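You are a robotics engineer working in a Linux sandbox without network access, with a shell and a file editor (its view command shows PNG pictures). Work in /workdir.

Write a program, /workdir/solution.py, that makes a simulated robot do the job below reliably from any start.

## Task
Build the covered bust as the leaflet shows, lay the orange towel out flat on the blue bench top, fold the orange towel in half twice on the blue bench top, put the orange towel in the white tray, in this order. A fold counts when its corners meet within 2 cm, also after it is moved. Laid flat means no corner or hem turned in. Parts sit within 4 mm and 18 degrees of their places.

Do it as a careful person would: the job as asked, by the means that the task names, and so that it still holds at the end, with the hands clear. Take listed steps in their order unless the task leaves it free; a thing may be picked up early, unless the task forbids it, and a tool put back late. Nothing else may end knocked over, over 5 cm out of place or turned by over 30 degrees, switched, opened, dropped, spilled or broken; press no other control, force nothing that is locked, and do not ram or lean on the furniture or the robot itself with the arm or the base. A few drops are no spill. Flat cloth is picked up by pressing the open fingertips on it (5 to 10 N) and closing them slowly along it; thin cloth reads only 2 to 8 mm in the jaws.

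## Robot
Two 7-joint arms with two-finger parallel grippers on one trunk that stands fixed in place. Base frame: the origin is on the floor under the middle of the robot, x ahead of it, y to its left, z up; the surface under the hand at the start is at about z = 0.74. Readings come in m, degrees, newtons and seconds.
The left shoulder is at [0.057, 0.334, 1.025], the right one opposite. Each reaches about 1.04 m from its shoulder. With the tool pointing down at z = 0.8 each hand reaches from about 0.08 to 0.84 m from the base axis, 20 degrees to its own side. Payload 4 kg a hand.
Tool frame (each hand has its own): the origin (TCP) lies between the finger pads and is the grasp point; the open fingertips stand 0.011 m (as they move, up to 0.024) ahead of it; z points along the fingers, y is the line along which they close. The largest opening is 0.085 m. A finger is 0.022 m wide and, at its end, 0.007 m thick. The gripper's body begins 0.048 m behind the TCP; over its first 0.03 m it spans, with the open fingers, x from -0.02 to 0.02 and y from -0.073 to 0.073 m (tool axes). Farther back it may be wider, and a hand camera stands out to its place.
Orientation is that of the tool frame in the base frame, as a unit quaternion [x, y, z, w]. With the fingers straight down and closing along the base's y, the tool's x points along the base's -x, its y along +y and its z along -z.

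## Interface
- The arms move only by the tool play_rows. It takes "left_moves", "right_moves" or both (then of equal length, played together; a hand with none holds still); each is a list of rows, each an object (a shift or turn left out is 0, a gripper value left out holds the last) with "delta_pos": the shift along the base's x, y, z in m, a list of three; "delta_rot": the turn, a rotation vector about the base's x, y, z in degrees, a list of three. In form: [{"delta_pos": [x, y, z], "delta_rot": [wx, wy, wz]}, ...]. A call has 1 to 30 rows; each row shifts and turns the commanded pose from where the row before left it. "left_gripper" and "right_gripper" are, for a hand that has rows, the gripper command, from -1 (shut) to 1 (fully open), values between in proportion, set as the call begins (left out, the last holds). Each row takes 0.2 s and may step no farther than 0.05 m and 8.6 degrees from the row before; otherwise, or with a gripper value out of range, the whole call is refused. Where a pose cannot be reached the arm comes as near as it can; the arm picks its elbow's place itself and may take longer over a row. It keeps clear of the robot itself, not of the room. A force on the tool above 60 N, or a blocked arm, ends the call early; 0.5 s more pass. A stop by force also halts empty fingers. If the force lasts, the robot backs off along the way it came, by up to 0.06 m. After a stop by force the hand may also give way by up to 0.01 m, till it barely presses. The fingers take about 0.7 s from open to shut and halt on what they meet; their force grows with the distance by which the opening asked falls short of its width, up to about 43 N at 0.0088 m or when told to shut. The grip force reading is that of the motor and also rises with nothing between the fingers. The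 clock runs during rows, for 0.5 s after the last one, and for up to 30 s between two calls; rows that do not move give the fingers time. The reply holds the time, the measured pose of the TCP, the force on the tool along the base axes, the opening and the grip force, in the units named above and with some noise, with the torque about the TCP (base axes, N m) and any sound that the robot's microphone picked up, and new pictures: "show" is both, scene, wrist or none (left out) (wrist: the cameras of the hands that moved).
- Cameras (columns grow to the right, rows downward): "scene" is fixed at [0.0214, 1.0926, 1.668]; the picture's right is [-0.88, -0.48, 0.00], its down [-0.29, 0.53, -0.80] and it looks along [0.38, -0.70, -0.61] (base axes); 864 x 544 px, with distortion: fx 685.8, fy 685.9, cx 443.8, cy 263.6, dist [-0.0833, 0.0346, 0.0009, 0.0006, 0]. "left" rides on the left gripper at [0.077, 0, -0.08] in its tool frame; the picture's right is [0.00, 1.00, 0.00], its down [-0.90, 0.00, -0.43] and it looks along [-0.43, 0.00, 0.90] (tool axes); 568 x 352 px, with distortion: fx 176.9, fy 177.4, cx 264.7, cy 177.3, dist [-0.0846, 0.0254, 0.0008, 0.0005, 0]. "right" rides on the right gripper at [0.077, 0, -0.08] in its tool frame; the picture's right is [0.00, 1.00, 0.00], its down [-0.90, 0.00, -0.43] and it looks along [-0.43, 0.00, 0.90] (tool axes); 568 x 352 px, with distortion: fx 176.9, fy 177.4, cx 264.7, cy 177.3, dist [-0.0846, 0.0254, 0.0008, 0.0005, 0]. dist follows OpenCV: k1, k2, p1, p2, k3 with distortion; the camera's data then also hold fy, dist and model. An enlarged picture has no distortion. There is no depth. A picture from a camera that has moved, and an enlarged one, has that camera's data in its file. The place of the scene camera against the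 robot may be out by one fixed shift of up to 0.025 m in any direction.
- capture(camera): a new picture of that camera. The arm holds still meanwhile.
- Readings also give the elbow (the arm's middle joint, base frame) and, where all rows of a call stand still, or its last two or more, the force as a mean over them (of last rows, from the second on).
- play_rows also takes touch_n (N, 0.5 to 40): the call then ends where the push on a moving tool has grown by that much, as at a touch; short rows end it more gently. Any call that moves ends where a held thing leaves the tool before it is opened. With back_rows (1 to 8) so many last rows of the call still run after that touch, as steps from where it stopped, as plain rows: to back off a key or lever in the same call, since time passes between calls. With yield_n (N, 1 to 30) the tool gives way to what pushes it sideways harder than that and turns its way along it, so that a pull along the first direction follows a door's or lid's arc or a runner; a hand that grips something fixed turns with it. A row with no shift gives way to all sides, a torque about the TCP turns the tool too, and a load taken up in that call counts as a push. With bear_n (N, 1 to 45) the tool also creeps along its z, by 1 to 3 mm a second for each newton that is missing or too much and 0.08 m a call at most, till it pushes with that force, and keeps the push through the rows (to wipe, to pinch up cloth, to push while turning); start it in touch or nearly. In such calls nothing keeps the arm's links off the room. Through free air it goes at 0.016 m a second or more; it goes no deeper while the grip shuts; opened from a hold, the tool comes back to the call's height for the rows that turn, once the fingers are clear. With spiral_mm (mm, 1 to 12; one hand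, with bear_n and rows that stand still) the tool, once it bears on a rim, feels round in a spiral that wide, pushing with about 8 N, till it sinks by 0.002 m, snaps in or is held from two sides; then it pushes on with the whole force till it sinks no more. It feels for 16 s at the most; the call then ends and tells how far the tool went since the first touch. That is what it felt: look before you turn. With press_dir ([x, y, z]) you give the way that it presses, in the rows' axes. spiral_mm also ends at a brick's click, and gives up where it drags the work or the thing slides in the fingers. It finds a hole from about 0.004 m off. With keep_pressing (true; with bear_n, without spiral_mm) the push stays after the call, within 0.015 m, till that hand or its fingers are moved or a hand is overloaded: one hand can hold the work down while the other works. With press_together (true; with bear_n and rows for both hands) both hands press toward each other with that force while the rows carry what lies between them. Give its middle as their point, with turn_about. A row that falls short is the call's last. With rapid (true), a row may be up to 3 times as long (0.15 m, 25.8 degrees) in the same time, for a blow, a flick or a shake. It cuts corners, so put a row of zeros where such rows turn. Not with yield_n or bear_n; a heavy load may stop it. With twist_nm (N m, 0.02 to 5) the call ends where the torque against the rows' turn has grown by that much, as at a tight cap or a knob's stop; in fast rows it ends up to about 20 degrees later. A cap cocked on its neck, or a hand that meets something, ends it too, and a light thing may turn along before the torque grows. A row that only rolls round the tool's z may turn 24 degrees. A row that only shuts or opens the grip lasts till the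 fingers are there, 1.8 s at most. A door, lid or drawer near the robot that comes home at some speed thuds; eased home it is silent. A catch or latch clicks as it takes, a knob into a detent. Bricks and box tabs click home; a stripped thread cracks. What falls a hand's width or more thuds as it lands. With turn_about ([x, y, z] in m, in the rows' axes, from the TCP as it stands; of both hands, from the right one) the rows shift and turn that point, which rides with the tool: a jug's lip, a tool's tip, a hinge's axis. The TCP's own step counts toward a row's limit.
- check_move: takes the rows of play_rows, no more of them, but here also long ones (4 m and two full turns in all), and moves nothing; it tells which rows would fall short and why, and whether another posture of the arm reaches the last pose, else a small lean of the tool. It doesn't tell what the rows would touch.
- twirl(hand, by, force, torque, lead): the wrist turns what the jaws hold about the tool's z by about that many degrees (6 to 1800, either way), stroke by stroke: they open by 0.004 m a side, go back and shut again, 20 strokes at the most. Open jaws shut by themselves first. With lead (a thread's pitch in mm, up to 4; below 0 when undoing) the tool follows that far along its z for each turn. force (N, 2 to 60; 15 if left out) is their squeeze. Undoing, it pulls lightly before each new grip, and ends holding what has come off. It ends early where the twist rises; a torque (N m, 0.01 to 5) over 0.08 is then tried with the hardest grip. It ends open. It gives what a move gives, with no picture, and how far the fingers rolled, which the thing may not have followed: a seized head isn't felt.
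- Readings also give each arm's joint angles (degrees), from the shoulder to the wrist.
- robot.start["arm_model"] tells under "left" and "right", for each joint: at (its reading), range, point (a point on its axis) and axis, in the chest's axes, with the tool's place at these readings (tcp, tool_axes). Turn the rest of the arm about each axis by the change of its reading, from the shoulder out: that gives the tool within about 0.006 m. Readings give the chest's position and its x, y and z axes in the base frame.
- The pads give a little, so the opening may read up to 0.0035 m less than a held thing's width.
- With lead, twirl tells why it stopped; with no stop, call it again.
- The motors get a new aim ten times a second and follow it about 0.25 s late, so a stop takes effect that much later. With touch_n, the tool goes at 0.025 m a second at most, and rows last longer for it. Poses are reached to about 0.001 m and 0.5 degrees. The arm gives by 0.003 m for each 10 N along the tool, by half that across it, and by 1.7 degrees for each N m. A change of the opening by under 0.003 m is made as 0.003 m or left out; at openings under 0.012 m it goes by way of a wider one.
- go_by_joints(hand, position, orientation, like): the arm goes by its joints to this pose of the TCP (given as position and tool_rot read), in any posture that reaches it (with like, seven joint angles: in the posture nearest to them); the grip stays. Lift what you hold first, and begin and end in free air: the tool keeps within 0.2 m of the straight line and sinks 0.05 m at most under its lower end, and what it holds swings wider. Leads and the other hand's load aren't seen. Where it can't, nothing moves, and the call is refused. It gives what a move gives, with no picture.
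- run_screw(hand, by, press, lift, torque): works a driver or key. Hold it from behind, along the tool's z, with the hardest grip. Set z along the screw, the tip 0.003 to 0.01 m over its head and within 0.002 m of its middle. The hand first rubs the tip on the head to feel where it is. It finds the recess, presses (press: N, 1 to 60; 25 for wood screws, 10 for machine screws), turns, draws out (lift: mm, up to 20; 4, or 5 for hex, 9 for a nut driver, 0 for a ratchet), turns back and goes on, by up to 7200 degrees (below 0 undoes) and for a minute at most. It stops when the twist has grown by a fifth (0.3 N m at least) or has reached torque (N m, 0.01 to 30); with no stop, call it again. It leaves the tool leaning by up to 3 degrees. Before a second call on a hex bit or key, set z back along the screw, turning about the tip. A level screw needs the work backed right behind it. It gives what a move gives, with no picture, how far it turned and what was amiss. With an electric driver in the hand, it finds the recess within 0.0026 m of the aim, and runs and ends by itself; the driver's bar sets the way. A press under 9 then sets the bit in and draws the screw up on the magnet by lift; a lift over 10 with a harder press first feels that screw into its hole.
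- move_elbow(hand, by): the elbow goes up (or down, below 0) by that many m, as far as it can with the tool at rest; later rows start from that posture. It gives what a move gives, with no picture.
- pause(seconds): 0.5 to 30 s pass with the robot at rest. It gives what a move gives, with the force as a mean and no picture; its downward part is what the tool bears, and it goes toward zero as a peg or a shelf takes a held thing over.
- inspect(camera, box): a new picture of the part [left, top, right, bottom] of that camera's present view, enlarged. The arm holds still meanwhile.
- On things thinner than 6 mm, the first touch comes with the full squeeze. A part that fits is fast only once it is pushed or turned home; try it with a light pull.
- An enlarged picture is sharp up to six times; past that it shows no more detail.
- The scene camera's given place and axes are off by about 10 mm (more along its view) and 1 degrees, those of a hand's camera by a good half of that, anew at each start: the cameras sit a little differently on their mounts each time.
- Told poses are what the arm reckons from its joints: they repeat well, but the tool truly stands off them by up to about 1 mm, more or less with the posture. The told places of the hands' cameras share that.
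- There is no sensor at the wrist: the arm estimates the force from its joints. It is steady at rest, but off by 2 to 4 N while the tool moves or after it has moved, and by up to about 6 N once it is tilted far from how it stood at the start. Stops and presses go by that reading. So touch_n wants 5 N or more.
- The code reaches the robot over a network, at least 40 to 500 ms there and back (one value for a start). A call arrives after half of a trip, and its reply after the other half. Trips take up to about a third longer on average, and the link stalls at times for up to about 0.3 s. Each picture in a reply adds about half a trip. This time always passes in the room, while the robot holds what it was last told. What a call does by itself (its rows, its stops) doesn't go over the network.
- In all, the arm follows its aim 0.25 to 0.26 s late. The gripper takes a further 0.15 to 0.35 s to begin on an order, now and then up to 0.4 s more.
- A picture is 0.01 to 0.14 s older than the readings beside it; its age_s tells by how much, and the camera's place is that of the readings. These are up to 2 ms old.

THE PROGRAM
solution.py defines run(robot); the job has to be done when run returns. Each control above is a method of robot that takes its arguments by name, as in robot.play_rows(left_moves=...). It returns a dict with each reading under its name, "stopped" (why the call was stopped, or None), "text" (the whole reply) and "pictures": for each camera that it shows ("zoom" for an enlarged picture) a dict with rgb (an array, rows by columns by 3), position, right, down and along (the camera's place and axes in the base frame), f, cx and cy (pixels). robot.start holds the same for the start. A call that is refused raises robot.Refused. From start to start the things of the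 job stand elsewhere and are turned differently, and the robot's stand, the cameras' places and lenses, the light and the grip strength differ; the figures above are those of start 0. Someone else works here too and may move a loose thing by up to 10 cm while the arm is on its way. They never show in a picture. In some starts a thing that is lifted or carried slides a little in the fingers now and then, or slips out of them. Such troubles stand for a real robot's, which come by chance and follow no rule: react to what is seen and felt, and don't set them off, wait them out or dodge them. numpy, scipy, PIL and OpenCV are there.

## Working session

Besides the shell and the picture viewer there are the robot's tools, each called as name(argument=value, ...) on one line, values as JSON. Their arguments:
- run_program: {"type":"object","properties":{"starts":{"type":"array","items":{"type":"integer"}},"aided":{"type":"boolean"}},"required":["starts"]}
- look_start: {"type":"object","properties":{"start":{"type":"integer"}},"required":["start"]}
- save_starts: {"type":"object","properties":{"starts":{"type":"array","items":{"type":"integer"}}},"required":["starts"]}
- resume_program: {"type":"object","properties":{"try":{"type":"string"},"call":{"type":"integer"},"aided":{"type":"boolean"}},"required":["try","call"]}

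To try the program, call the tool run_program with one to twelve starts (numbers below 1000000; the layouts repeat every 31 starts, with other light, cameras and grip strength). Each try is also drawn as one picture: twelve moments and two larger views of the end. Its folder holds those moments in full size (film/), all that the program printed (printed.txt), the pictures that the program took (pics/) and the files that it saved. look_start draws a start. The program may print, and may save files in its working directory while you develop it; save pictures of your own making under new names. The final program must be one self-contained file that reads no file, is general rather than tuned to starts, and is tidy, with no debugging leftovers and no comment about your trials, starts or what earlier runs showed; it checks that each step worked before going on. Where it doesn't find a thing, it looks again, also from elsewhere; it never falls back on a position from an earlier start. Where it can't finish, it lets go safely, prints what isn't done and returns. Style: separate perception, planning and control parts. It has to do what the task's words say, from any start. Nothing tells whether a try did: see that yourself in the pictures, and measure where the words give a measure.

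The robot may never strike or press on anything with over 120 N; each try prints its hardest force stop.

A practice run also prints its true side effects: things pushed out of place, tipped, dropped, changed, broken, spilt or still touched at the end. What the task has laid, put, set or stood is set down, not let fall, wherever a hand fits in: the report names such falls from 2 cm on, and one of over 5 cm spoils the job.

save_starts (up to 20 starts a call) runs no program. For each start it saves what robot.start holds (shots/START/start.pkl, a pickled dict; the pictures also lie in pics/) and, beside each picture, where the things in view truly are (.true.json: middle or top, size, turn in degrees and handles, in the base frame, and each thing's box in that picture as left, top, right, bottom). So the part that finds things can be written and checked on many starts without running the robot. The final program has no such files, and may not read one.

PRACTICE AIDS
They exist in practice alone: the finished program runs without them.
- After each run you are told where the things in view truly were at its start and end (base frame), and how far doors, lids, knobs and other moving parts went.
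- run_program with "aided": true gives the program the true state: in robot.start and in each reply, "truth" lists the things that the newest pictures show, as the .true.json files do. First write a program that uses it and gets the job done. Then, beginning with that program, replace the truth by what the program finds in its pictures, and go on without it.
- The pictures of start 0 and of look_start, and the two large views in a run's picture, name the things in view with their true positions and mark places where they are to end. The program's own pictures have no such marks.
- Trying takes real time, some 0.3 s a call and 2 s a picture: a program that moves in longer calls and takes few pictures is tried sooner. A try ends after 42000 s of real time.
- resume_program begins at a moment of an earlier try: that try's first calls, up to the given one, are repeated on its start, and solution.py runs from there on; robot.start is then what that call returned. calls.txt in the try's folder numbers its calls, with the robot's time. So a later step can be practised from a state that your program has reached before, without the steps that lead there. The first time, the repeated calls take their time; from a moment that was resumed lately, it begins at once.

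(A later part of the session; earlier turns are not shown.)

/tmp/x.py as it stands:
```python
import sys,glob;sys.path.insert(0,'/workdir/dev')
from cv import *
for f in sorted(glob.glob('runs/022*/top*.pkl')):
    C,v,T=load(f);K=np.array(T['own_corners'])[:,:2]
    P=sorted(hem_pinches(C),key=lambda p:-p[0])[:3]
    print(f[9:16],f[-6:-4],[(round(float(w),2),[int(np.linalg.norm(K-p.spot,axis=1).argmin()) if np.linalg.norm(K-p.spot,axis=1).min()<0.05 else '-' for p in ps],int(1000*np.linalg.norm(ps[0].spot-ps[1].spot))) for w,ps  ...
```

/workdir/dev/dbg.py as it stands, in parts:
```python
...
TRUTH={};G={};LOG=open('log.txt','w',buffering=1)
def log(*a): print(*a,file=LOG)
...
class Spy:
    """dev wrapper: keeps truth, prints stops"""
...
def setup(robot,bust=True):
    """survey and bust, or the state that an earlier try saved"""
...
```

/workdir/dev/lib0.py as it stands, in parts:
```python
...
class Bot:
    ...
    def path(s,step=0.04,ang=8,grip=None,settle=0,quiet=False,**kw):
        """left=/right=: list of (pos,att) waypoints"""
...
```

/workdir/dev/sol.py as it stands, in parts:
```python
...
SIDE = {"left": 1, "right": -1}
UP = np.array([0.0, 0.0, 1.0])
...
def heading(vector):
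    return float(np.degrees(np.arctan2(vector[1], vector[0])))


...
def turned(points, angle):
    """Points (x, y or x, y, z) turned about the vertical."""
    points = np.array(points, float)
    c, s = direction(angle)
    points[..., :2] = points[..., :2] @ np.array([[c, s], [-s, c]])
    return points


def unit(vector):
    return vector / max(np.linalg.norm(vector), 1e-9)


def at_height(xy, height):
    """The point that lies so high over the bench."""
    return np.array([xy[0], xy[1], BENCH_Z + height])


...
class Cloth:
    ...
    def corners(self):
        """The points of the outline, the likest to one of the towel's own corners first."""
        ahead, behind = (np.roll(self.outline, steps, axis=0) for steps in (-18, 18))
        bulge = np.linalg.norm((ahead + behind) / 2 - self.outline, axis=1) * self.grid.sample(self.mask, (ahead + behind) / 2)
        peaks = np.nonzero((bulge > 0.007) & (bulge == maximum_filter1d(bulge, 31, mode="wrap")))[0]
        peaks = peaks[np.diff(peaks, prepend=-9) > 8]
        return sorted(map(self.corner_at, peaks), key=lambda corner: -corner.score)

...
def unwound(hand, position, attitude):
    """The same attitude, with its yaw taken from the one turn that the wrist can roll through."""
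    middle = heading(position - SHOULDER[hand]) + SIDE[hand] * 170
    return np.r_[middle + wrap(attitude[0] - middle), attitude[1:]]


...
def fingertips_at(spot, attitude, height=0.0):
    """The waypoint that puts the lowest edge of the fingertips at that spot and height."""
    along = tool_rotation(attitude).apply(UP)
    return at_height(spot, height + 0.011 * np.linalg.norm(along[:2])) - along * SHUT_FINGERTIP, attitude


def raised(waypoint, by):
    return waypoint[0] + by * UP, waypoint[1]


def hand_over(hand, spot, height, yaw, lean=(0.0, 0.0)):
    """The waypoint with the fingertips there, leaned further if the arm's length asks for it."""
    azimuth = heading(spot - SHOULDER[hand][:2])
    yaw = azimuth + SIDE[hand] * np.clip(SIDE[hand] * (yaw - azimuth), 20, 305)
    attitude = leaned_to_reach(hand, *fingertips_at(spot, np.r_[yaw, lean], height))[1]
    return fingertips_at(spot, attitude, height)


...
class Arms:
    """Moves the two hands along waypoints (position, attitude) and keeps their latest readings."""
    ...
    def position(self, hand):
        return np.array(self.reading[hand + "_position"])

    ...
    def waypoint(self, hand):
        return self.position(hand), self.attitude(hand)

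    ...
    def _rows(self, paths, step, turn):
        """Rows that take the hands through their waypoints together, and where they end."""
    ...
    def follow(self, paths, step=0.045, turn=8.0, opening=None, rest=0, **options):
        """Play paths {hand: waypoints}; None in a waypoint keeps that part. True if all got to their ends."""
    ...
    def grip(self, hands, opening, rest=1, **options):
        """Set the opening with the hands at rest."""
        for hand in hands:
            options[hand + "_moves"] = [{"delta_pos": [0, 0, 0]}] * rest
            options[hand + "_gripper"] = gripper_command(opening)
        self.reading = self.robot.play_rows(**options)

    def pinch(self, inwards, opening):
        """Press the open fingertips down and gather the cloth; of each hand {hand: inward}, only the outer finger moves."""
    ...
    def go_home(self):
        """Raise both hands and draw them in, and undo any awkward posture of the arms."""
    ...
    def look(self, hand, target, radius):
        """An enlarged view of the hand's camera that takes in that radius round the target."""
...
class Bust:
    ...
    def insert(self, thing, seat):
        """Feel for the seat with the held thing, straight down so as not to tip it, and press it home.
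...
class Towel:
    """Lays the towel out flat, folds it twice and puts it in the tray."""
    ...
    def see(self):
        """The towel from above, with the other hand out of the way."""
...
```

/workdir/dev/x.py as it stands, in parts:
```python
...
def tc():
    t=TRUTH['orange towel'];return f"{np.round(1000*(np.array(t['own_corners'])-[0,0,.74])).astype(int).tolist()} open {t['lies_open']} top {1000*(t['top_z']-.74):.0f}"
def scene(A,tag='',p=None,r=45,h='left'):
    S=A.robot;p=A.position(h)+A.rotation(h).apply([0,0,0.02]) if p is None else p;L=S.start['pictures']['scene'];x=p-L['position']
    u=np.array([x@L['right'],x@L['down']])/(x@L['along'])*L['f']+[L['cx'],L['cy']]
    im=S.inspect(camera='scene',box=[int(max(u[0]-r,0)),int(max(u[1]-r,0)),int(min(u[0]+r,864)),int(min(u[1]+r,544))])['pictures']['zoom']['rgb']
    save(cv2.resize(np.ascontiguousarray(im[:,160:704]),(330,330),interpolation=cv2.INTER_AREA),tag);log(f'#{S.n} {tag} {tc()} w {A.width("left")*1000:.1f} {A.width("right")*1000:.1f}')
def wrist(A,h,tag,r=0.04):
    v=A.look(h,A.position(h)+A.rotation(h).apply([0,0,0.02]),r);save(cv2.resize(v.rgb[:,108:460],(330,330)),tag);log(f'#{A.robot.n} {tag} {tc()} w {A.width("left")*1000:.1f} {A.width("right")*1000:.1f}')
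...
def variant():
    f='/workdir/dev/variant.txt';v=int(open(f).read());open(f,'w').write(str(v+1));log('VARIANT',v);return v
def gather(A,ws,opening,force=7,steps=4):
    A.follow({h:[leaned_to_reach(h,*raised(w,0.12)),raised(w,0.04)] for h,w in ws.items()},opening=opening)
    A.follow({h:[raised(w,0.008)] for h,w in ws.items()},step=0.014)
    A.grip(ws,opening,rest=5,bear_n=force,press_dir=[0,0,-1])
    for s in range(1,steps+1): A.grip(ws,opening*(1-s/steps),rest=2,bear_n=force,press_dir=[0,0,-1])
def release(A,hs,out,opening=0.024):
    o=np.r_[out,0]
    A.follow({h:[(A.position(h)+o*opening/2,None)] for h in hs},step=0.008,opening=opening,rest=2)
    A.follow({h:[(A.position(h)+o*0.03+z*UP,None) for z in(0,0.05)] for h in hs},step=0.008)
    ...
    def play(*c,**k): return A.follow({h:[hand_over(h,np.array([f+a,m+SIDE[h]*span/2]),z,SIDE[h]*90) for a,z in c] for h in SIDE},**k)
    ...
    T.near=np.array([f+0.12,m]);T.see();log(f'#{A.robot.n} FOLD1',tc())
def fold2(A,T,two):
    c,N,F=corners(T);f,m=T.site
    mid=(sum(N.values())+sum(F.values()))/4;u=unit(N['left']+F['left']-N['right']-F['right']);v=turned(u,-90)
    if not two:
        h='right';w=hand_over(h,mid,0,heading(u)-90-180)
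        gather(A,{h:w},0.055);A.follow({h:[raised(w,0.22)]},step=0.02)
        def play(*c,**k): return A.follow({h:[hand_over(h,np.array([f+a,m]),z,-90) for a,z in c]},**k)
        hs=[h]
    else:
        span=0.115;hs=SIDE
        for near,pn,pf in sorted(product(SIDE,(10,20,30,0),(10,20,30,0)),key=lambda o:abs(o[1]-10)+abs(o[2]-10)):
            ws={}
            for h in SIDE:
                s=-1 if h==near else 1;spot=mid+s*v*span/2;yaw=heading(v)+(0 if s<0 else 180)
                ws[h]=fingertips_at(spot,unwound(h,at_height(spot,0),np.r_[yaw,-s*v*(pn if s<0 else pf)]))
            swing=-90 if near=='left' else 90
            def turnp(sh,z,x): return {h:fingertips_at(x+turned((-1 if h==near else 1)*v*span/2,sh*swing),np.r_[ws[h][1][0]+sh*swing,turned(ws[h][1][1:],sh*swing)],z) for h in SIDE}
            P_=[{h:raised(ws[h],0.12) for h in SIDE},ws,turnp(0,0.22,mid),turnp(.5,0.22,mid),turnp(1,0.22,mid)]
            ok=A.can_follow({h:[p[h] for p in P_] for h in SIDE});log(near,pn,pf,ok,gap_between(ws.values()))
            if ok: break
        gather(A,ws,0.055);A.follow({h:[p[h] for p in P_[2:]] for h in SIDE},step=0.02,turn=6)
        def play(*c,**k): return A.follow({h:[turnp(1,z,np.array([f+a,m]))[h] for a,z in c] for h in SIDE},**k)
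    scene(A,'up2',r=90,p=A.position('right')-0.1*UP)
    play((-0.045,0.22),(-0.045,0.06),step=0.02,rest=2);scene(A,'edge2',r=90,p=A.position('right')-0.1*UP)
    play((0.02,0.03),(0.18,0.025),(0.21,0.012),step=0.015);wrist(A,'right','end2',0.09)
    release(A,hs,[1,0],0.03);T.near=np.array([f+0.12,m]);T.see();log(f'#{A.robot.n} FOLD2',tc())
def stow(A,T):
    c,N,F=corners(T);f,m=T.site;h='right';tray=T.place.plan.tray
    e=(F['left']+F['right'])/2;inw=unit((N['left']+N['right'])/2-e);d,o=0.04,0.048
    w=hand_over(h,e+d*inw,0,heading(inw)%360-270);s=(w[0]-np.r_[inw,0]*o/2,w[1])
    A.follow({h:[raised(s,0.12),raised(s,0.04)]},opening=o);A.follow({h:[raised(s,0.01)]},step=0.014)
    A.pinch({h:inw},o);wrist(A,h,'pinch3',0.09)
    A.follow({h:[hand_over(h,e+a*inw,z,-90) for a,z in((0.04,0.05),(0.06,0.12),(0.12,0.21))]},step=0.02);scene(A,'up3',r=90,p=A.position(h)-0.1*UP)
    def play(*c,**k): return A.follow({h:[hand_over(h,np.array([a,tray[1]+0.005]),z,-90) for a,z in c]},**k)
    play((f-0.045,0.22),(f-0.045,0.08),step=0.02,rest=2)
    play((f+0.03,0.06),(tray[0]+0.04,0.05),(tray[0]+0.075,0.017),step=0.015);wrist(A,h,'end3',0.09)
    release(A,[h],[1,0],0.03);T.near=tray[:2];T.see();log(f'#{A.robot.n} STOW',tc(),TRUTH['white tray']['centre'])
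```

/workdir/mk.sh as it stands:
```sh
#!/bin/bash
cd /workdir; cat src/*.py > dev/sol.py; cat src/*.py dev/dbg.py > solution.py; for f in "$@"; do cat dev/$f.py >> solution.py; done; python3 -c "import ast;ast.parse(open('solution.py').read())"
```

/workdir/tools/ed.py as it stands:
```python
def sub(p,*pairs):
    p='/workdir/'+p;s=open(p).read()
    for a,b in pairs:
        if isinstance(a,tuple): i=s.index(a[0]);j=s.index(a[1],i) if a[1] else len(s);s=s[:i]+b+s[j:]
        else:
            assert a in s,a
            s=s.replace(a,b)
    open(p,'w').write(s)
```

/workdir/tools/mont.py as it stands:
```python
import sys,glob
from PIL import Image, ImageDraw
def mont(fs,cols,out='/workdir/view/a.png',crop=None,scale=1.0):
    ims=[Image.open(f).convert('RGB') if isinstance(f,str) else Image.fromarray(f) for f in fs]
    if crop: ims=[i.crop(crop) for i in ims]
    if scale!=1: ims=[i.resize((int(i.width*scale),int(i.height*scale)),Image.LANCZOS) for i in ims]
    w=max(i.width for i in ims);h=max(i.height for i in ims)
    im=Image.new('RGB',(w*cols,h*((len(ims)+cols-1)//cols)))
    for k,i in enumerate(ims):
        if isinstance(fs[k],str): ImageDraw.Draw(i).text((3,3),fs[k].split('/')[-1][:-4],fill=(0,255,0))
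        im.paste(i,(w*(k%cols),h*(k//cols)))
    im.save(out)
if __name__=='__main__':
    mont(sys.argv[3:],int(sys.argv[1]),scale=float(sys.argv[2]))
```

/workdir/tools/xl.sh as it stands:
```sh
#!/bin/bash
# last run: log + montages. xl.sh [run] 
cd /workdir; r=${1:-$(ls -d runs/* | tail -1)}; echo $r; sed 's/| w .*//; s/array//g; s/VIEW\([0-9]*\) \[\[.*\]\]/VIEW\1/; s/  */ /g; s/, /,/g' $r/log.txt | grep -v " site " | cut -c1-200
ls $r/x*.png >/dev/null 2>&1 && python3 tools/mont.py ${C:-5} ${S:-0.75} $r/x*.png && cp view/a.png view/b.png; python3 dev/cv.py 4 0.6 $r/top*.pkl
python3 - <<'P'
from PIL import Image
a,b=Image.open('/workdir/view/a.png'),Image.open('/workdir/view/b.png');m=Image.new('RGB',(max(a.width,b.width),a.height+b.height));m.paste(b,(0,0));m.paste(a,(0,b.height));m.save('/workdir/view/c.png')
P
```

View /workdir/view/c.png

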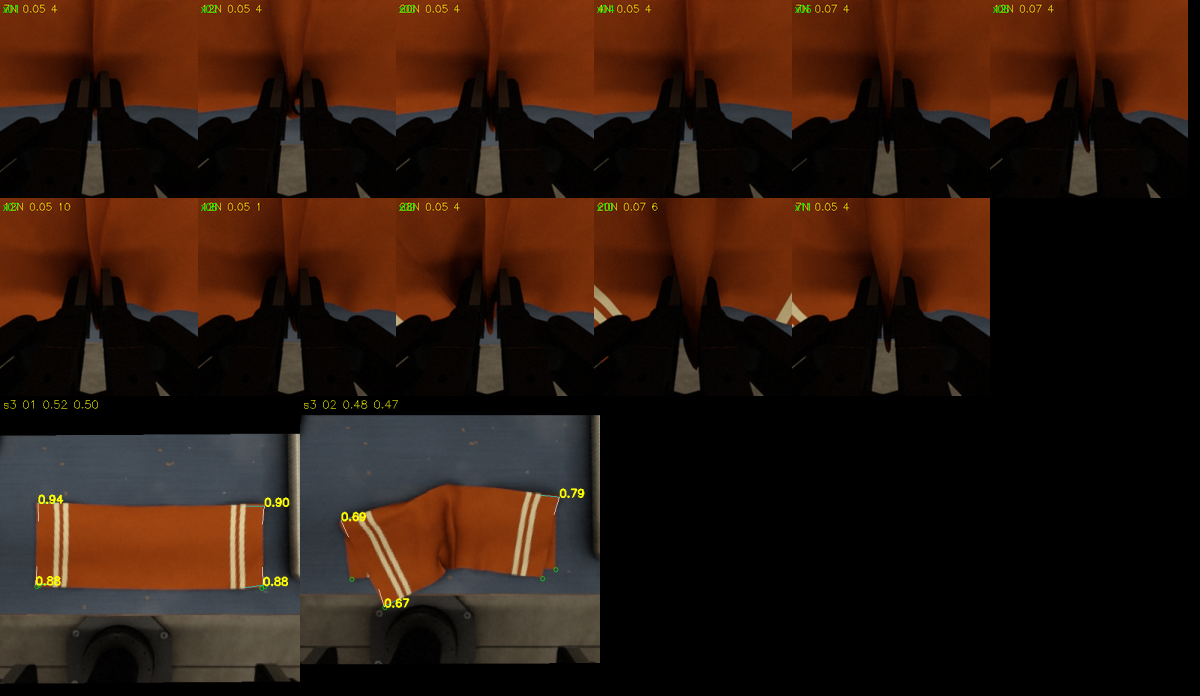

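```bash
cd /workdir; python3 - <<'E'
import sys;sys.path.insert(0,'tools')
from ed import sub
sub('dev/x.py',("gather(A,ws,0.055);A.follow({h:[p[h]","gather(A,ws,0.055,FORCE);wrist(A,near,'pinched2',0.06);A.follow({h:[p[h]"),
("""    play((f-0.045,0.22),(f-0.045,0.08),step=0.02,rest=2)
    play((f+0.03,0.06),(tray[0]+0.04,0.05),(tray[0]+0.075,0.017),step=0.015)""","""    t=tray[0];play((t-0.17,0.22),(t-0.17,0.185),step=0.02,rest=2)
    play((t-0.09,0.175),(t-0.02,0.12),step=0.012);scene(A,'rim',r=90,p=A.position(h)-0.06*UP);play((t+0.04,0.05),(t+0.08,0.017),step=0.012)"""))
E
cat > dev/e5.py <<'E'
FORCE=12
def run(robot):
    S,A,P=setup(robot);T=Towel(P);T.near=np.array([0.48,-0.13])
    fold2(A,T,True);stow(A,T)
E
./mk.sh x e5
```

```text
(no output)
```

resume_program(try="runs/028_start3", call=232, aided=true)

```text
start 3: the program ran to its end; ended at 466 s after 79 calls; force stops 0; side effects: none; picture: runs/030_start3/film.png
truly, at the start (base frame, m): walnut plinth middle [0.504, 0.395, 0.761], turned -114.0 degrees; grey bust neck middle [0.469, 0.294, 0.772], turned 137.0 degrees; grey bust head middle [0.494, 0.187, 0.773], turned 116.0 degrees; clear dust cover middle [0.636, 0.362, 0.825], turned -97.0 degrees; orange towel middle [0.568, -0.152, 0.757], its own corners [[0.524, -0.119, 0.741], [0.623, -0.063, 0.752], [0.652, -0.154, 0.789], [0.509, -0.29, 0.741]], 34% lying open; blue bench top top [0.72, -0.1, 0.74], turned -90.0 degrees; white tray top [0.56, -0.47, 0.744], turned -90.0 degrees; bust stand middle [0.665, 0.19, 0.757], turned -90.0 degrees; white tray middle [0.56, -0.47, 0.755], turned -90.0 degrees; leaflet middle [0.859, -0.215, 0.873], turned -96.0 degrees
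truly, at the end (base frame, m): walnut plinth middle [0.665, 0.168, 0.781], turned -90.0 degrees; grey bust neck middle [0.664, 0.174, 0.814], turned -90.0 degrees; grey bust head middle [0.664, 0.2, 0.863], turned -90.0 degrees; clear dust cover middle [0.666, 0.19, 0.839], turned -97.0 degrees; orange towel middle [0.587, -0.472, 0.757], its own corners [[0.489, -0.462, 0.756], [0.473, -0.384, 0.753], [0.51, -0.524, 0.755], [0.532, -0.517, 0.745]], 31% lying open; blue bench top top [0.72, -0.1, 0.74], turned -90.0 degrees; white tray top [0.579, -0.477, 0.744], turned -89.0 degrees; white tray middle [0.579, -0.477, 0.755], turned -89.0 degrees
```

```bash
cd /workdir; C=4 S=0.9 tools/xl.sh
```

```text
runs/030_start3
#6 t378 VIEW1 open 0.52 top 0.75 area 0.50 whole True misfit 7 sides [378.3 138.4 376.6 136.6]
left 10 10 False 0.07278584505184874
right 10 10 False 0.07278584505184874
left 10 20 False 0.09113201138595878
left 10 0 False 0.05170773283791574
left 20 10 False 0.09113201138595883
left 0 10 False 0.051707732837915715
right 10 20 False 0.09113201138595878
right 10 0 False 0.05170773283791574
right 20 10 False 0.09113201138595883
right 0 10 False 0.051707732837915715
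left 10 30 False 0.10165532080129283
left 20 20 False 0.10180783783827796
left 20 0 False 0.0722375302597508
left 30 10 False 0.10165532080129272
left 0 20 False 0.07223753025975069
left 0 0 False 0.005000001200942697
right 10 30 False 0.10165532080129283
right 20 20 False 0.10180783783827796
right 20 0 False 0.0722375302597508
right 30 10 False 0.10165532080129272
right 0 20 False 0.07223753025975069
right 0 0 False 0.005000001200942697
left 20 30 False 0.10430520282315642
left 30 20 False 0.1043052028231563
left 30 0 False 0.08964298475795293
left 0 30 False 0.08964298475795299
right 20 30 False 0.10430520282315642
right 30 20 False 0.1043052028231563
right 30 0 False 0.08964298475795293
right 0 30 False 0.08964298475795299
left 30 30 False 0.10680000135058029
right 30 30 False 0.10680000135058029
#47 pinched2 [[411,59,4],[413,55,2],[411,-321,1],[408,-316,4]] open 0.52 top 10 w 0.0 0.0
#49 up2 [[411,59,4],[413,55,2],[411,-321,1],[408,-316,4]] open 0.52 top 10 w 0.0 0.0
#51 edge2 [[411,59,4],[413,55,2],[411,-321,1],[408,-316,4]] open 0.52 top 10 w 0.0 0.0
#53 end2 [[411,59,4],[413,55,2],[411,-321,1],[408,-316,4]] open 0.52 top 10 w 0.0 0.0
#58 t426 VIEW2 open 0.52 top 0.75 area 0.50 whole True misfit 6 sides [378.3 138. 376.7 137.9]
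#58 FOLD2 [[411,59,4],[413,55,2],[411,-321,1],[408,-316,4]] open 0.52 top 10
#60 t428 VIEW3 open 0.52 top 0.75 area 0.50 whole True misfit 6 sides [377.6 137.7 375.9 138. ]
#68 pinch3 [[424,57,4],[425,52,2],[423,-319,1],[421,-314,4]] open 0.46 top 22 w 85.2 2.0
#70 up3 [[408,-96,18],[446,-68,7],[453,-163,16],[410,-178,34]] open 0.14 top 223 w 85.2 2.0
#73 rim [[454,-469,18],[424,-394,21],[464,-519,7],[464,-523,5]] open 0.18 top 138 w 85.2 2.0
#75 end3 [[467,-461,16],[451,-383,12],[487,-523,15],[510,-515,5]] open 0.29 top 53 w 85.2 2.0
#79 t466 VIEW4 open 0.31 top 0.793 area 0.34 whole True misfit 64 sides [224.9 145.1 174.1 292.2]
#79 STOW [[489,-462,16],[473,-384,13],[510,-524,15],[532,-517,5]] open 0.31 top 53 [0.579,-0.477,0.755]
```

View /workdir/view/c.png

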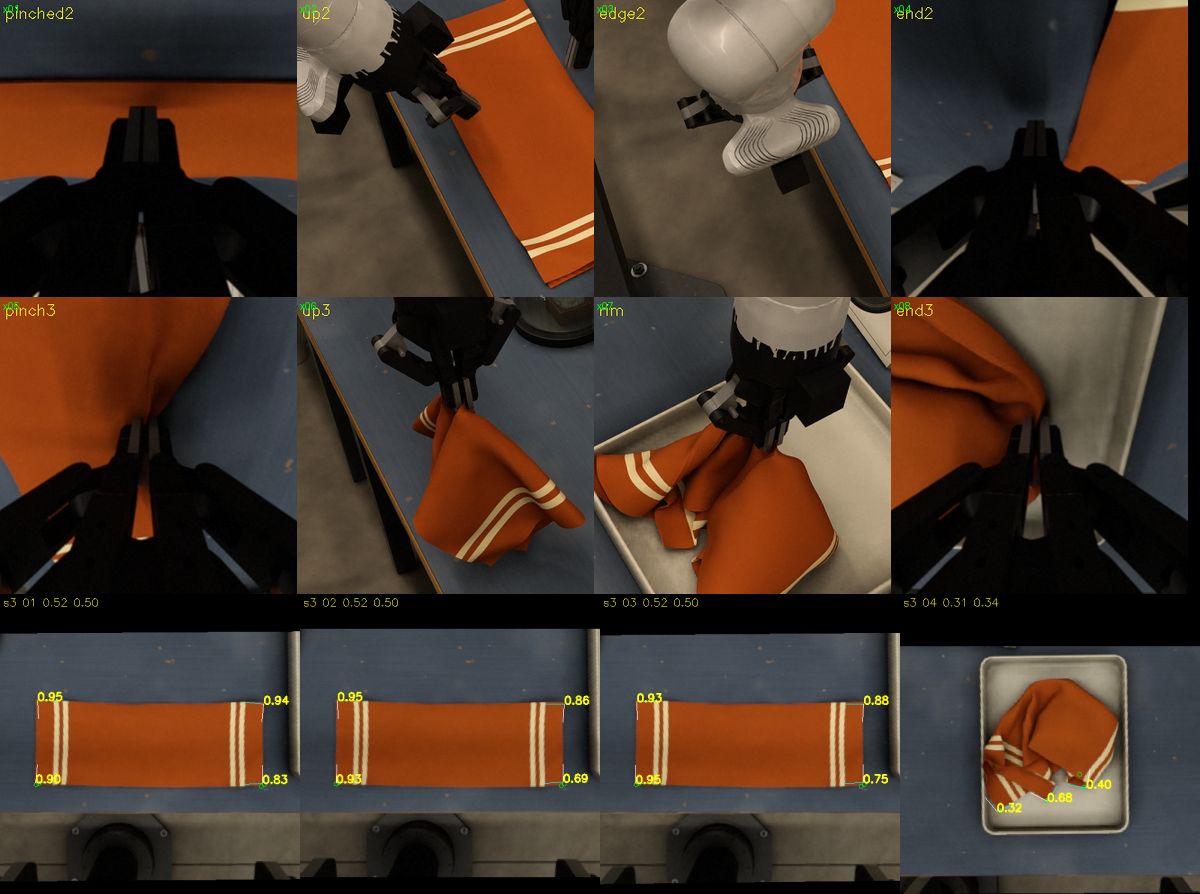

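```bash
cd /workdir; cat > dev/e4.py <<'E'
def run(robot):
    S,A,P=setup(robot);T=Towel(P);T.near=np.array([0.48,-0.13]);v=variant()
    c,N,F=corners(T);h='right'
    mid=(N['left']+N['right'])/2+[[0.068,0],[0.016,0]][v%2]
    for k,(force,op,steps,dy) in enumerate([(12,.05,4,0.135),(20,.05,4,-0.135),(4,.05,4,0.068),(30,.05,4,-0.068),(12,.05,4,0)]):
        w=hand_over(h,mid+[0,dy],0,-180)
        A.follow({h:[raised(w,0.04)]},opening=op);A.follow({h:[raised(w,0.006)]},step=0.014)
        A.grip([h],op,rest=5,bear_n=force,press_dir=[0,0,-1]);z=A.position(h)[2]-w[0][2]
        for s in range(1,steps+1): A.grip([h],op*(1-s/steps),rest=2 if steps>1 else 5,bear_n=force,press_dir=[0,0,-1])
        wrist(A,h,f'{force}N {op} {steps}',0.06)
        for s in range(1,4): A.grip([h],op*s/3,rest=2,bear_n=force,press_dir=[0,0,-1])
        A.follow({h:[raised(w,0.04)]});A.look(h,w[0],0.1);log('   undone',tc())
    T.see()
E
./mk.sh x e4; echo 0 > dev/variant.txt
```

```text
(no output)
```

resume_program(try="runs/028_start3", call=232, aided=true)

```text
start 3: the program ran to its end; ended at 506 s after 73 calls; force stops 0; side effects: none; picture: runs/031_start3/film.png
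truly, at the start (base frame, m): walnut plinth middle [0.504, 0.395, 0.761], turned -114.0 degrees; grey bust neck middle [0.469, 0.294, 0.772], turned 137.0 degrees; grey bust head middle [0.494, 0.187, 0.773], turned 116.0 degrees; clear dust cover middle [0.636, 0.362, 0.825], turned -97.0 degrees; orange towel middle [0.568, -0.152, 0.757], its own corners [[0.524, -0.119, 0.741], [0.623, -0.063, 0.752], [0.652, -0.154, 0.789], [0.509, -0.29, 0.741]], 34% lying open; blue bench top top [0.72, -0.1, 0.74], turned -90.0 degrees; white tray top [0.56, -0.47, 0.744], turned -90.0 degrees; bust stand middle [0.665, 0.19, 0.757], turned -90.0 degrees; white tray middle [0.56, -0.47, 0.755], turned -90.0 degrees; leaflet middle [0.859, -0.215, 0.873], turned -96.0 degrees
truly, at the end (base frame, m): walnut plinth middle [0.665, 0.168, 0.781], turned -90.0 degrees; grey bust neck middle [0.664, 0.174, 0.814], turned -90.0 degrees; grey bust head middle [0.664, 0.2, 0.863], turned -90.0 degrees; clear dust cover middle [0.666, 0.19, 0.839], turned -97.0 degrees; orange towel middle [0.479, -0.118, 0.745], its own corners [[0.41, 0.047, 0.743], [0.412, 0.042, 0.742], [0.419, -0.28, 0.741], [0.417, -0.263, 0.743]], 44% lying open; blue bench top top [0.72, -0.1, 0.74], turned -90.0 degrees; white tray top [0.56, -0.476, 0.744], turned -89.0 degrees
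```

resume_program(try="runs/028_start3", call=232, aided=true)

```text
start 3: the program ran to its end; ended at 489 s after 73 calls; force stops 0; side effects: none; picture: runs/032_start3/film.png
truly, at the start (base frame, m): walnut plinth middle [0.504, 0.395, 0.761], turned -114.0 degrees; grey bust neck middle [0.469, 0.294, 0.772], turned 137.0 degrees; grey bust head middle [0.494, 0.187, 0.773], turned 116.0 degrees; clear dust cover middle [0.636, 0.362, 0.825], turned -97.0 degrees; orange towel middle [0.568, -0.152, 0.757], its own corners [[0.524, -0.119, 0.741], [0.623, -0.063, 0.752], [0.652, -0.154, 0.789], [0.509, -0.29, 0.741]], 34% lying open; blue bench top top [0.72, -0.1, 0.74], turned -90.0 degrees; white tray top [0.56, -0.47, 0.744], turned -90.0 degrees; bust stand middle [0.665, 0.19, 0.757], turned -90.0 degrees; white tray middle [0.56, -0.47, 0.755], turned -90.0 degrees; leaflet middle [0.859, -0.215, 0.873], turned -96.0 degrees
truly, at the end (base frame, m): walnut plinth middle [0.665, 0.168, 0.781], turned -90.0 degrees; grey bust neck middle [0.664, 0.174, 0.814], turned -90.0 degrees; grey bust head middle [0.664, 0.2, 0.863], turned -90.0 degrees; clear dust cover middle [0.666, 0.19, 0.839], turned -97.0 degrees; orange towel middle [0.458, -0.13, 0.744], its own corners [[0.378, 0.022, 0.745], [0.392, 0.033, 0.741], [0.395, -0.284, 0.741], [0.393, -0.278, 0.745]], 45% lying open; blue bench top top [0.72, -0.1, 0.74], turned -90.0 degrees; white tray top [0.56, -0.476, 0.744], turned -89.0 degrees
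```

```bash
cd /workdir; for r in $(ls -d runs/* | tail -2); do tools/xl.sh $r; done
```

```text
runs/031_start3
VARIANT 0
#6 t378 VIEW1 open 0.52 top 0.75 area 0.50 whole True misfit 7 sides [378.3 138.4 376.6 136.6]
#14 12N 0.05 4 [[418,49,5],[419,45,3],[412,-294,1],[410,-289,4]] open 0.44 top 33 w 85.2 4.8
 undone [[411,59,3],[414,54,1],[412,-294,1],[410,-289,4]] open 0.46 top 17
#27 20N 0.05 4 [[411,59,3],[414,54,1],[419,-287,1],[427,-298,16]] open 0.46 top 24 w 85.2 8.8
 STOP 422.4 stopped in row 1 (right hand): the held thing left the tool
 undone [[411,59,3],[414,54,1],[416,-296,1],[412,-289,2]] open 0.47 top 19
#40 4N 0.05 4 [[410,47,4],[412,43,2],[418,-290,1],[415,-282,3]] open 0.44 top 40 w 85.2 3.6
 undone [[411,54,3],[413,50,1],[418,-291,1],[415,-282,3]] open 0.47 top 30
#53 30N 0.05 4 [[411,54,3],[413,50,1],[423,-271,1],[421,-258,5]] open 0.43 top 25 w 85.2 47.9
 STOP 488.0 stopped in row 2 (right hand): the held thing left the tool
 undone [[411,54,3],[413,50,1],[419,-278,1],[417,-263,3]] open 0.45 top 22
#66 12N 0.05 4 [[410,46,4],[412,42,2],[419,-278,1],[417,-262,3]] open 0.43 top 35 w 85.2 8.3
 undone [[410,47,3],[412,42,2],[419,-280,1],[417,-263,3]] open 0.44 top 19
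#73 t506 VIEW2 open 0.44 top 0.759 area 0.43 whole True misfit 4 sides [138.2 323.2 136.2 322.6]
runs/032_start3
VARIANT 1
#6 t378 VIEW1 open 0.52 top 0.75 area 0.50 whole True misfit 7 sides [378.3 138.4 376.6 136.6]
#14 12N 0.05 4 [[411,37,10],[414,38,1],[401,-298,1],[399,-292,4]] open 0.48 top 18 w 85.2 10.0
 undone [[408,62,5],[411,58,2],[401,-298,1],[399,-292,5]] open 0.49 top 16
#27 20N 0.05 4 [[404,57,5],[408,55,2],[405,-282,1],[404,-279,2]] open 0.47 top 32 w 85.2 2.7
 STOP 417.4 stopped in row 1 (right hand): the held thing left the tool
 undone [[404,57,5],[408,55,2],[398,-298,1],[395,-293,5]] open 0.5 top 24
#40 4N 0.05 4 [[394,43,4],[398,43,2],[395,-298,1],[391,-293,5]] open 0.48 top 18 w 85.2 4.8
 undone [[399,55,5],[403,54,2],[395,-298,1],[391,-293,5]] open 0.5 top 16
#53 30N 0.05 4 [[395,48,5],[399,48,2],[395,-272,1],[392,-266,6]] open 0.45 top 20 w 85.2 6.5
 STOP 464.8 stopped in row 2 (right hand): the held thing left the tool
 undone [[394,47,5],[399,48,2],[395,-282,1],[392,-277,5]] open 0.47 top 24
#66 12N 0.05 4 [[378,23,4],[392,33,1],[395,-283,1],[392,-278,5]] open 0.44 top 23 w 85.2 5.6
 undone [[378,22,5],[392,33,1],[395,-284,1],[393,-278,5]] open 0.45 top 25
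#73 t489 VIEW2 open 0.45 top 0.765 area 0.44 whole True misfit 12 sides [141.8 311.7 136.9 346. ]
```

```bash
cd /workdir
cat > dev/e6.py <<'E'
def run(robot):
    S=Spy(robot);A=Arms(S);A.go_home();span=0.113;v=np.array([1.,0])
    for f,xm in((0.32,0.45),(0.37,0.49),(0.47,0.575)):
      for y in(-0.16,-0.08,0,0.05):
        mid=np.array([xm,y]);res=[]
        for near,pn,pf,cam in product(SIDE,(20,32),(0,10),(180,)):
            ws={};sg={h:-1 if h==near else 1 for h in SIDE}
            for h,s in sg.items():
                spot=mid+s*v*span/2
                ws[h]=fingertips_at(spot,unwound(h,at_height(spot,0),np.r_[180 if s<0 else cam,-s*v*(pn if s<0 else pf)]))
            swing=-90 if near=='left' else 90
            def turnp(sh,z,x): return {h:fingertips_at(x+turned(sg[h]*v*span/2,sh*swing),np.r_[ws[h][1][0]+sh*swing,(1-sh)*turned(ws[h][1][1:],sh*swing)+sh*np.array([0,-SIDE[h]*(20 if sg[h]<0 else 10)])],z) for h in SIDE}
            P_=[{h:raised(ws[h],0.12) for h in SIDE},ws,turnp(0,0.22,mid),turnp(.5,0.22,mid),turnp(1,0.22,mid),turnp(1,0.22,np.array([f-0.045,y])),turnp(1,0.06,np.array([f-0.045,y])),turnp(1,0.01,np.array([f+0.21,y]))]
            paths={h:[p[h] for p in P_] for h in SIDE};rows,_=A._rows(paths,0.2,40)
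            try: t=S.check_move(**{h+'_moves':rows[h] for h in SIDE})['text']
            except S.Refused as e: t='short refused '+str(e)
            res.append(f"{near[0]}{pn}/{pf}:{'ok' if 'short' not in t else 'NO'}")
            if 'short' in t and f==0.37 and pn==32 and pf==0: log('    ',len(rows['left']),t[:330].replace('\n',' '))
        log(f,y,' '.join(res))
E
./mk.sh x e6
```

```text
(no output)
```

run_program(starts=[3])

```text
start 3: the program ran to its end; ended at 22 s after 99 calls; force stops 0; side effects: none; picture: runs/033_start3/film.png
truly, at the start (base frame, m): walnut plinth middle [0.504, 0.395, 0.761], turned -114.0 degrees; grey bust neck middle [0.469, 0.294, 0.772], turned 137.0 degrees; grey bust head middle [0.494, 0.187, 0.773], turned 116.0 degrees; clear dust cover middle [0.636, 0.362, 0.825], turned -97.0 degrees; orange towel middle [0.568, -0.152, 0.757], its own corners [[0.524, -0.119, 0.741], [0.623, -0.063, 0.752], [0.652, -0.154, 0.789], [0.509, -0.29, 0.741]], 34% lying open; blue bench top top [0.72, -0.1, 0.74], turned -90.0 degrees; white tray top [0.56, -0.47, 0.744], turned -90.0 degrees; bust stand middle [0.665, 0.19, 0.757], turned -90.0 degrees; white tray middle [0.56, -0.47, 0.755], turned -90.0 degrees; leaflet middle [0.859, -0.215, 0.873], turned -96.0 degrees
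truly, at the end (base frame, m): walnut plinth middle [0.504, 0.395, 0.761], turned -114.0 degrees; grey bust neck middle [0.469, 0.294, 0.772], turned 137.0 degrees; grey bust head middle [0.494, 0.187, 0.773], turned 116.0 degrees; clear dust cover middle [0.636, 0.362, 0.825], turned -97.0 degrees; orange towel middle [0.568, -0.152, 0.757], its own corners [[0.524, -0.119, 0.741], [0.623, -0.063, 0.752], [0.652, -0.154, 0.789], [0.509, -0.29, 0.741]], 34% lying open; blue bench top top [0.72, -0.1, 0.74], turned -90.0 degrees; white tray top [0.56, -0.47, 0.744], turned -90.0 degrees; white tray middle [0.56, -0.47, 0.755], turned -90.0 degrees
```

```bash
cd /workdir; cat $(ls -d runs/* | tail -1)/log.txt
```

```text
0.32 -0.16 l20/0:ok l20/10:ok l32/0:ok l32/10:ok r20/0:NO r20/10:NO r32/0:NO r32/10:NO
0.32 -0.08 l20/0:ok l20/10:ok l32/0:ok l32/10:ok r20/0:ok r20/10:ok r32/0:ok r32/10:ok
0.32 0 l20/0:ok l20/10:ok l32/0:ok l32/10:ok r20/0:ok r20/10:ok r32/0:ok r32/10:ok
0.32 0.05 l20/0:ok l20/10:ok l32/0:ok l32/10:ok r20/0:ok r20/10:ok r32/0:ok r32/10:ok
0.37 -0.16 l20/0:ok l20/10:ok l32/0:ok l32/10:ok r20/0:ok r20/10:NO r32/0:ok r32/10:NO
0.37 -0.08 l20/0:ok l20/10:ok l32/0:ok l32/10:ok r20/0:ok r20/10:ok r32/0:ok r32/10:ok
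0.37 0 l20/0:ok l20/10:ok l32/0:ok l32/10:ok r20/0:ok r20/10:ok r32/0:ok r32/10:ok
0.37 0.05 l20/0:ok l20/10:ok l32/0:ok l32/10:ok r20/0:ok r20/10:ok r32/0:ok r32/10:ok
0.47 -0.16 l20/0:NO l20/10:NO l32/0:ok l32/10:NO r20/0:NO r20/10:NO r32/0:NO r32/10:NO
0.47 -0.08 l20/0:NO l20/10:NO l32/0:ok l32/10:ok r20/0:NO r20/10:NO r32/0:NO r32/10:NO
0.47 0 l20/0:ok l20/10:NO l32/0:ok l32/10:NO r20/0:ok r20/10:NO r32/0:ok r32/10:NO
0.47 0.05 l20/0:ok l20/10:NO l32/0:ok l32/10:NO r20/0:ok r20/10:NO r32/0:ok r32/10:NO
```

```bash
cd /workdir
python3 - <<'E'
import sys;sys.path.insert(0,'tools')
from ed import sub
sub('dev/x.py',(("def fold2(A,T,two):","def stow(A,T):"),'''def fold2(A,T,force=8,op=0.05):
    c,N,F=corners(T);f,m=T.site
    mid=(sum(N.values())+sum(F.values()))/4;u=unit(N['left']+F['left']-N['right']-F['right']);v=turned(u,-90)
    span=0.11;sg={'left':-1,'right':1};ws={}
    for h,s in sg.items():
        spot=mid+s*v*span/2
        ws[h]=fingertips_at(spot,unwound(h,at_height(spot,0),np.r_[heading(v)+180,v*(32 if s<0 else 0)]))
    swing=-90-heading(v)
    def turnp(sh,z,x): return {h:fingertips_at(x+turned(sg[h]*v*span/2,sh*swing),np.r_[ws[h][1][0]+sh*swing,(1-sh)*turned(ws[h][1][1:],sh*swing)+sh*np.array([0,-SIDE[h]*(24 if sg[h]<0 else 6)])],z) for h in SIDE}
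    P_=[turnp(0,0.22,mid),turnp(.5,0.22,mid),turnp(1,0.22,mid)]
    gather(A,ws,op,force);wrist(A,'left','pinched2',0.06);wrist(A,'right','pinched2',0.06)
    log(A.follow({h:[p[h] for p in P_] for h in SIDE},step=0.02,turn=6))
    def play(*c,**k): return A.follow({h:[turnp(1,z,np.array([f+a,m]))[h] for a,z in c] for h in SIDE},**k)
    scene(A,'up2',r=90,p=A.position('right')-0.1*UP)
    log(play((-0.045,0.22),(-0.045,0.06),step=0.02,rest=2));scene(A,'edge2',r=90,p=A.position('right')-0.1*UP)
    log(play((0.02,0.03),(0.19,0.025),(0.22,0.012),step=0.015));wrist(A,'right','end2',0.09)
    release(A,SIDE,[1,0],0.03);T.near=np.array([f+0.13,m]);T.see();log(f'#{A.robot.n} FOLD2',tc())
def stow(A,T):'''))
E
grep -c "def stow" dev/x.py; cat tools/ed.py
cat > dev/e5.py <<'E'
def run(robot):
    S,A,P=setup(robot);T=Towel(P);T.near=np.array([0.48,-0.13])
    fold2(A,T)
E
./mk.sh x e5
```

```text
1
def sub(p,*pairs):
    p='/workdir/'+p;s=open(p).read()
    for a,b in pairs:
        if isinstance(a,tuple): i=s.index(a[0]);j=s.index(a[1],i) if a[1] else len(s);s=s[:i]+b+s[j:]
        else:
            assert a in s,a
            s=s.replace(a,b)
    open(p,'w').write(s)
Traceback (most recent call last):
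  File "<string>", line 1, in <module>
    import ast;ast.parse(open('solution.py').read())
               ~~~~~~~~~^^^^^^^^^^^^^^^^^^^^^^^^^^^^
    return compile(source, filename, mode, flags,
                   _feature_version=feature_version, optimize=optimize)
  File "<unknown>", line 1778
    def stow(A,T):def stow(A,T):
                  ^^^
SyntaxError: invalid syntax
```

```bash
cd /workdir; sed -i 's/def stow(A,T):def stow(A,T):/def stow(A,T):/' dev/x.py; ./mk.sh x e5
```

```text
(no output)
```

resume_program(try="runs/028_start3", call=232, aided=true)

```text
start 3: the program ran to its end; ended at 417 s after 25 calls; force stops 0; side effects: none; picture: runs/034_start3/film.png
truly, at the start (base frame, m): walnut plinth middle [0.504, 0.395, 0.761], turned -114.0 degrees; grey bust neck middle [0.469, 0.294, 0.772], turned 137.0 degrees; grey bust head middle [0.494, 0.187, 0.773], turned 116.0 degrees; clear dust cover middle [0.636, 0.362, 0.825], turned -97.0 degrees; orange towel middle [0.568, -0.152, 0.757], its own corners [[0.524, -0.119, 0.741], [0.623, -0.063, 0.752], [0.652, -0.154, 0.789], [0.509, -0.29, 0.741]], 34% lying open; blue bench top top [0.72, -0.1, 0.74], turned -90.0 degrees; white tray top [0.56, -0.47, 0.744], turned -90.0 degrees; bust stand middle [0.665, 0.19, 0.757], turned -90.0 degrees; white tray middle [0.56, -0.47, 0.755], turned -90.0 degrees; leaflet middle [0.859, -0.215, 0.873], turned -96.0 degrees
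truly, at the end (base frame, m): walnut plinth middle [0.665, 0.168, 0.781], turned -90.0 degrees; grey bust neck middle [0.664, 0.174, 0.814], turned -90.0 degrees; grey bust head middle [0.664, 0.2, 0.863], turned -90.0 degrees; clear dust cover middle [0.666, 0.19, 0.839], turned -97.0 degrees; orange towel middle [0.516, -0.121, 0.744], its own corners [[0.433, -0.058, 0.741], [0.426, -0.066, 0.741], [0.424, -0.053, 0.743], [0.43, -0.051, 0.747]], 27% lying open; blue bench top top [0.72, -0.1, 0.74], turned -90.0 degrees; white tray top [0.56, -0.476, 0.744], turned -89.0 degrees
```

```bash
cd /workdir; C=5 S=0.8 tools/xl.sh
```

```text
runs/034_start3
#6 t378 VIEW1 open 0.52 top 0.75 area 0.50 whole True misfit 7 sides [378.3 138.4 376.6 136.6]
#14 pinched2 [[408,33,5],[414,33,2],[421,-301,1],[418,-295,5]] open 0.45 top 26 w 3.2 2.7
#15 pinched2 [[408,33,5],[414,33,2],[421,-301,1],[418,-295,5]] open 0.45 top 26 w 3.2 2.7
True
#17 up2 [[492,-78,43],[481,-75,39],[465,-70,37],[467,-60,49]] open 0.09 top 233 w 2.7 2.4
True
#19 edge2 [[338,-72,-111],[333,-71,-115],[321,-65,-117],[322,-57,-104]] open 0.08 top 76 w 2.7 2.4
True
#21 end2 [[429,-59,1],[421,-67,1],[420,-54,3],[426,-51,7]] open 0.25 top 30 w 2.7 2.4
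#25 t417 VIEW2 open 0.27 top 0.757 area 0.26 whole True misfit 8 sides [147. 192.7 135.2 191. ]
#25 FOLD2 [[433,-58,1],[426,-66,1],[424,-53,3],[430,-51,7]] open 0.27 top 17
```

View /workdir/view/c.png

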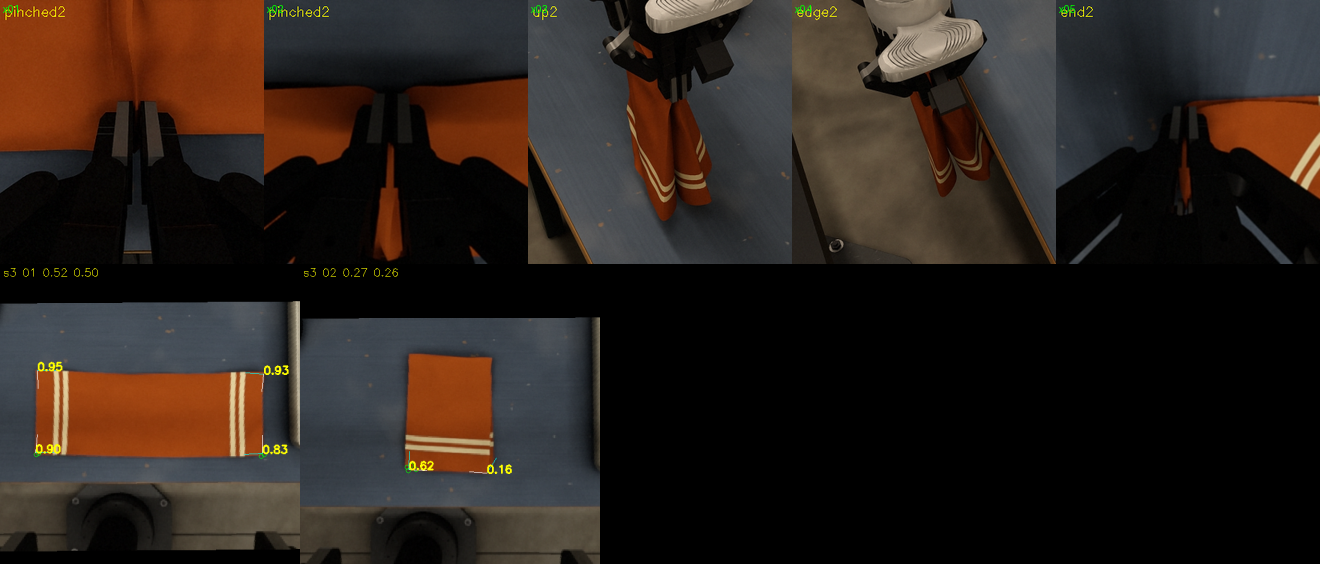

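```bash
cd /workdir
python3 - <<'E'
import sys;sys.path.insert(0,'tools')
from ed import sub
sub('dev/x.py',(("def stow(A,T):",None),'''def stow(A,T,v):
    c,N,F=corners(T);f,m=T.site;h='right';tray=T.place.plan.tray
    far,near=(F['left']+F['right'])/2,(N['left']+N['right'])/2;u=unit(near-far);d,o=0.04,0.048
    e,inw=[(far,u),(near,-u),(near+0.6*(N['left']-near),-u)][v]
    yaw=heading(u)%360-270
    w=hand_over(h,e+d*inw,0,yaw);s=(w[0]-np.r_[inw,0]*o/2,w[1])
    A.follow({h:[raised(s,0.12),raised(s,0.04)]},opening=o);A.follow({h:[raised(s,0.012)]},step=0.014)
    A.pinch({h:inw},o);wrist(A,h,'pinch3',0.09)
    A.follow({h:[hand_over(h,e+a*inw,z,yaw) for a,z in((0.045,0.05),(0.07,0.12),(0.14,0.2))]},step=0.02);scene(A,'up3',r=90,p=A.position(h)-0.1*UP)
    yaw=-90 if v==0 else -270
    def play(*c,**k): return A.follow({h:[hand_over(h,np.array([a,tray[1]+0.003+(-0.03 if v==2 else 0)]),z,yaw) for a,z in c]},**k)
    t=tray[0];play((t-0.17,0.2),(t-0.17,0.17),step=0.02,turn=6,rest=2);scene(A,'hang',r=90,p=A.position(h)-0.08*UP)
    play((t-0.09,0.155),(t-0.02,0.10),step=0.012);scene(A,'rim',r=90,p=A.position(h)-0.06*UP);play((t+0.035,0.04),(t+0.065,0.015),step=0.012);wrist(A,h,'end3',0.09)
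    A.follow({h:[(A.position(h)+[0.018,0,0],None)]},step=0.008,opening=0.04,rest=2);A.follow({h:[raised(A.waypoint(h),0.06)]},step=0.01)
    T.near=tray[:2];T.see();log(f'#{A.robot.n} STOW',tc(),TRUTH['white tray']['centre'])
'''))
E
cat > dev/e5.py <<'E'
def run(robot):
    S,A,P=setup(robot);T=Towel(P);T.near=np.array([0.5,-0.13])
    stow(A,T,variant())
E
./mk.sh x e5; echo 0 > dev/variant.txt
```

```text
(no output)
```

resume_program(try="runs/034_start3", call=257, aided=true)

```text
start 3: the program ran to its end; ended at 455 s after 26 calls; force stops 0; side effects: none; picture: runs/035_start3/film.png
truly, at the start (base frame, m): walnut plinth middle [0.504, 0.395, 0.761], turned -114.0 degrees; grey bust neck middle [0.469, 0.294, 0.772], turned 137.0 degrees; grey bust head middle [0.494, 0.187, 0.773], turned 116.0 degrees; clear dust cover middle [0.636, 0.362, 0.825], turned -97.0 degrees; orange towel middle [0.568, -0.152, 0.757], its own corners [[0.524, -0.119, 0.741], [0.623, -0.063, 0.752], [0.652, -0.154, 0.789], [0.509, -0.29, 0.741]], 34% lying open; blue bench top top [0.72, -0.1, 0.74], turned -90.0 degrees; white tray top [0.56, -0.47, 0.744], turned -90.0 degrees; bust stand middle [0.665, 0.19, 0.757], turned -90.0 degrees; white tray middle [0.56, -0.47, 0.755], turned -90.0 degrees; leaflet middle [0.859, -0.215, 0.873], turned -96.0 degrees
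truly, at the end (base frame, m): walnut plinth middle [0.665, 0.168, 0.781], turned -90.0 degrees; grey bust neck middle [0.664, 0.174, 0.814], turned -90.0 degrees; grey bust head middle [0.664, 0.2, 0.863], turned -90.0 degrees; clear dust cover middle [0.666, 0.19, 0.839], turned -97.0 degrees; orange towel middle [0.558, -0.475, 0.75], its own corners [[0.529, -0.414, 0.745], [0.459, -0.426, 0.745], [0.458, -0.414, 0.747], [0.485, -0.397, 0.747]], 27% lying open; blue bench top top [0.72, -0.1, 0.74], turned -90.0 degrees; white tray top [0.56, -0.476, 0.744], turned -89.0 degrees; white tray middle [0.56, -0.476, 0.755], turned -89.0 degrees
```

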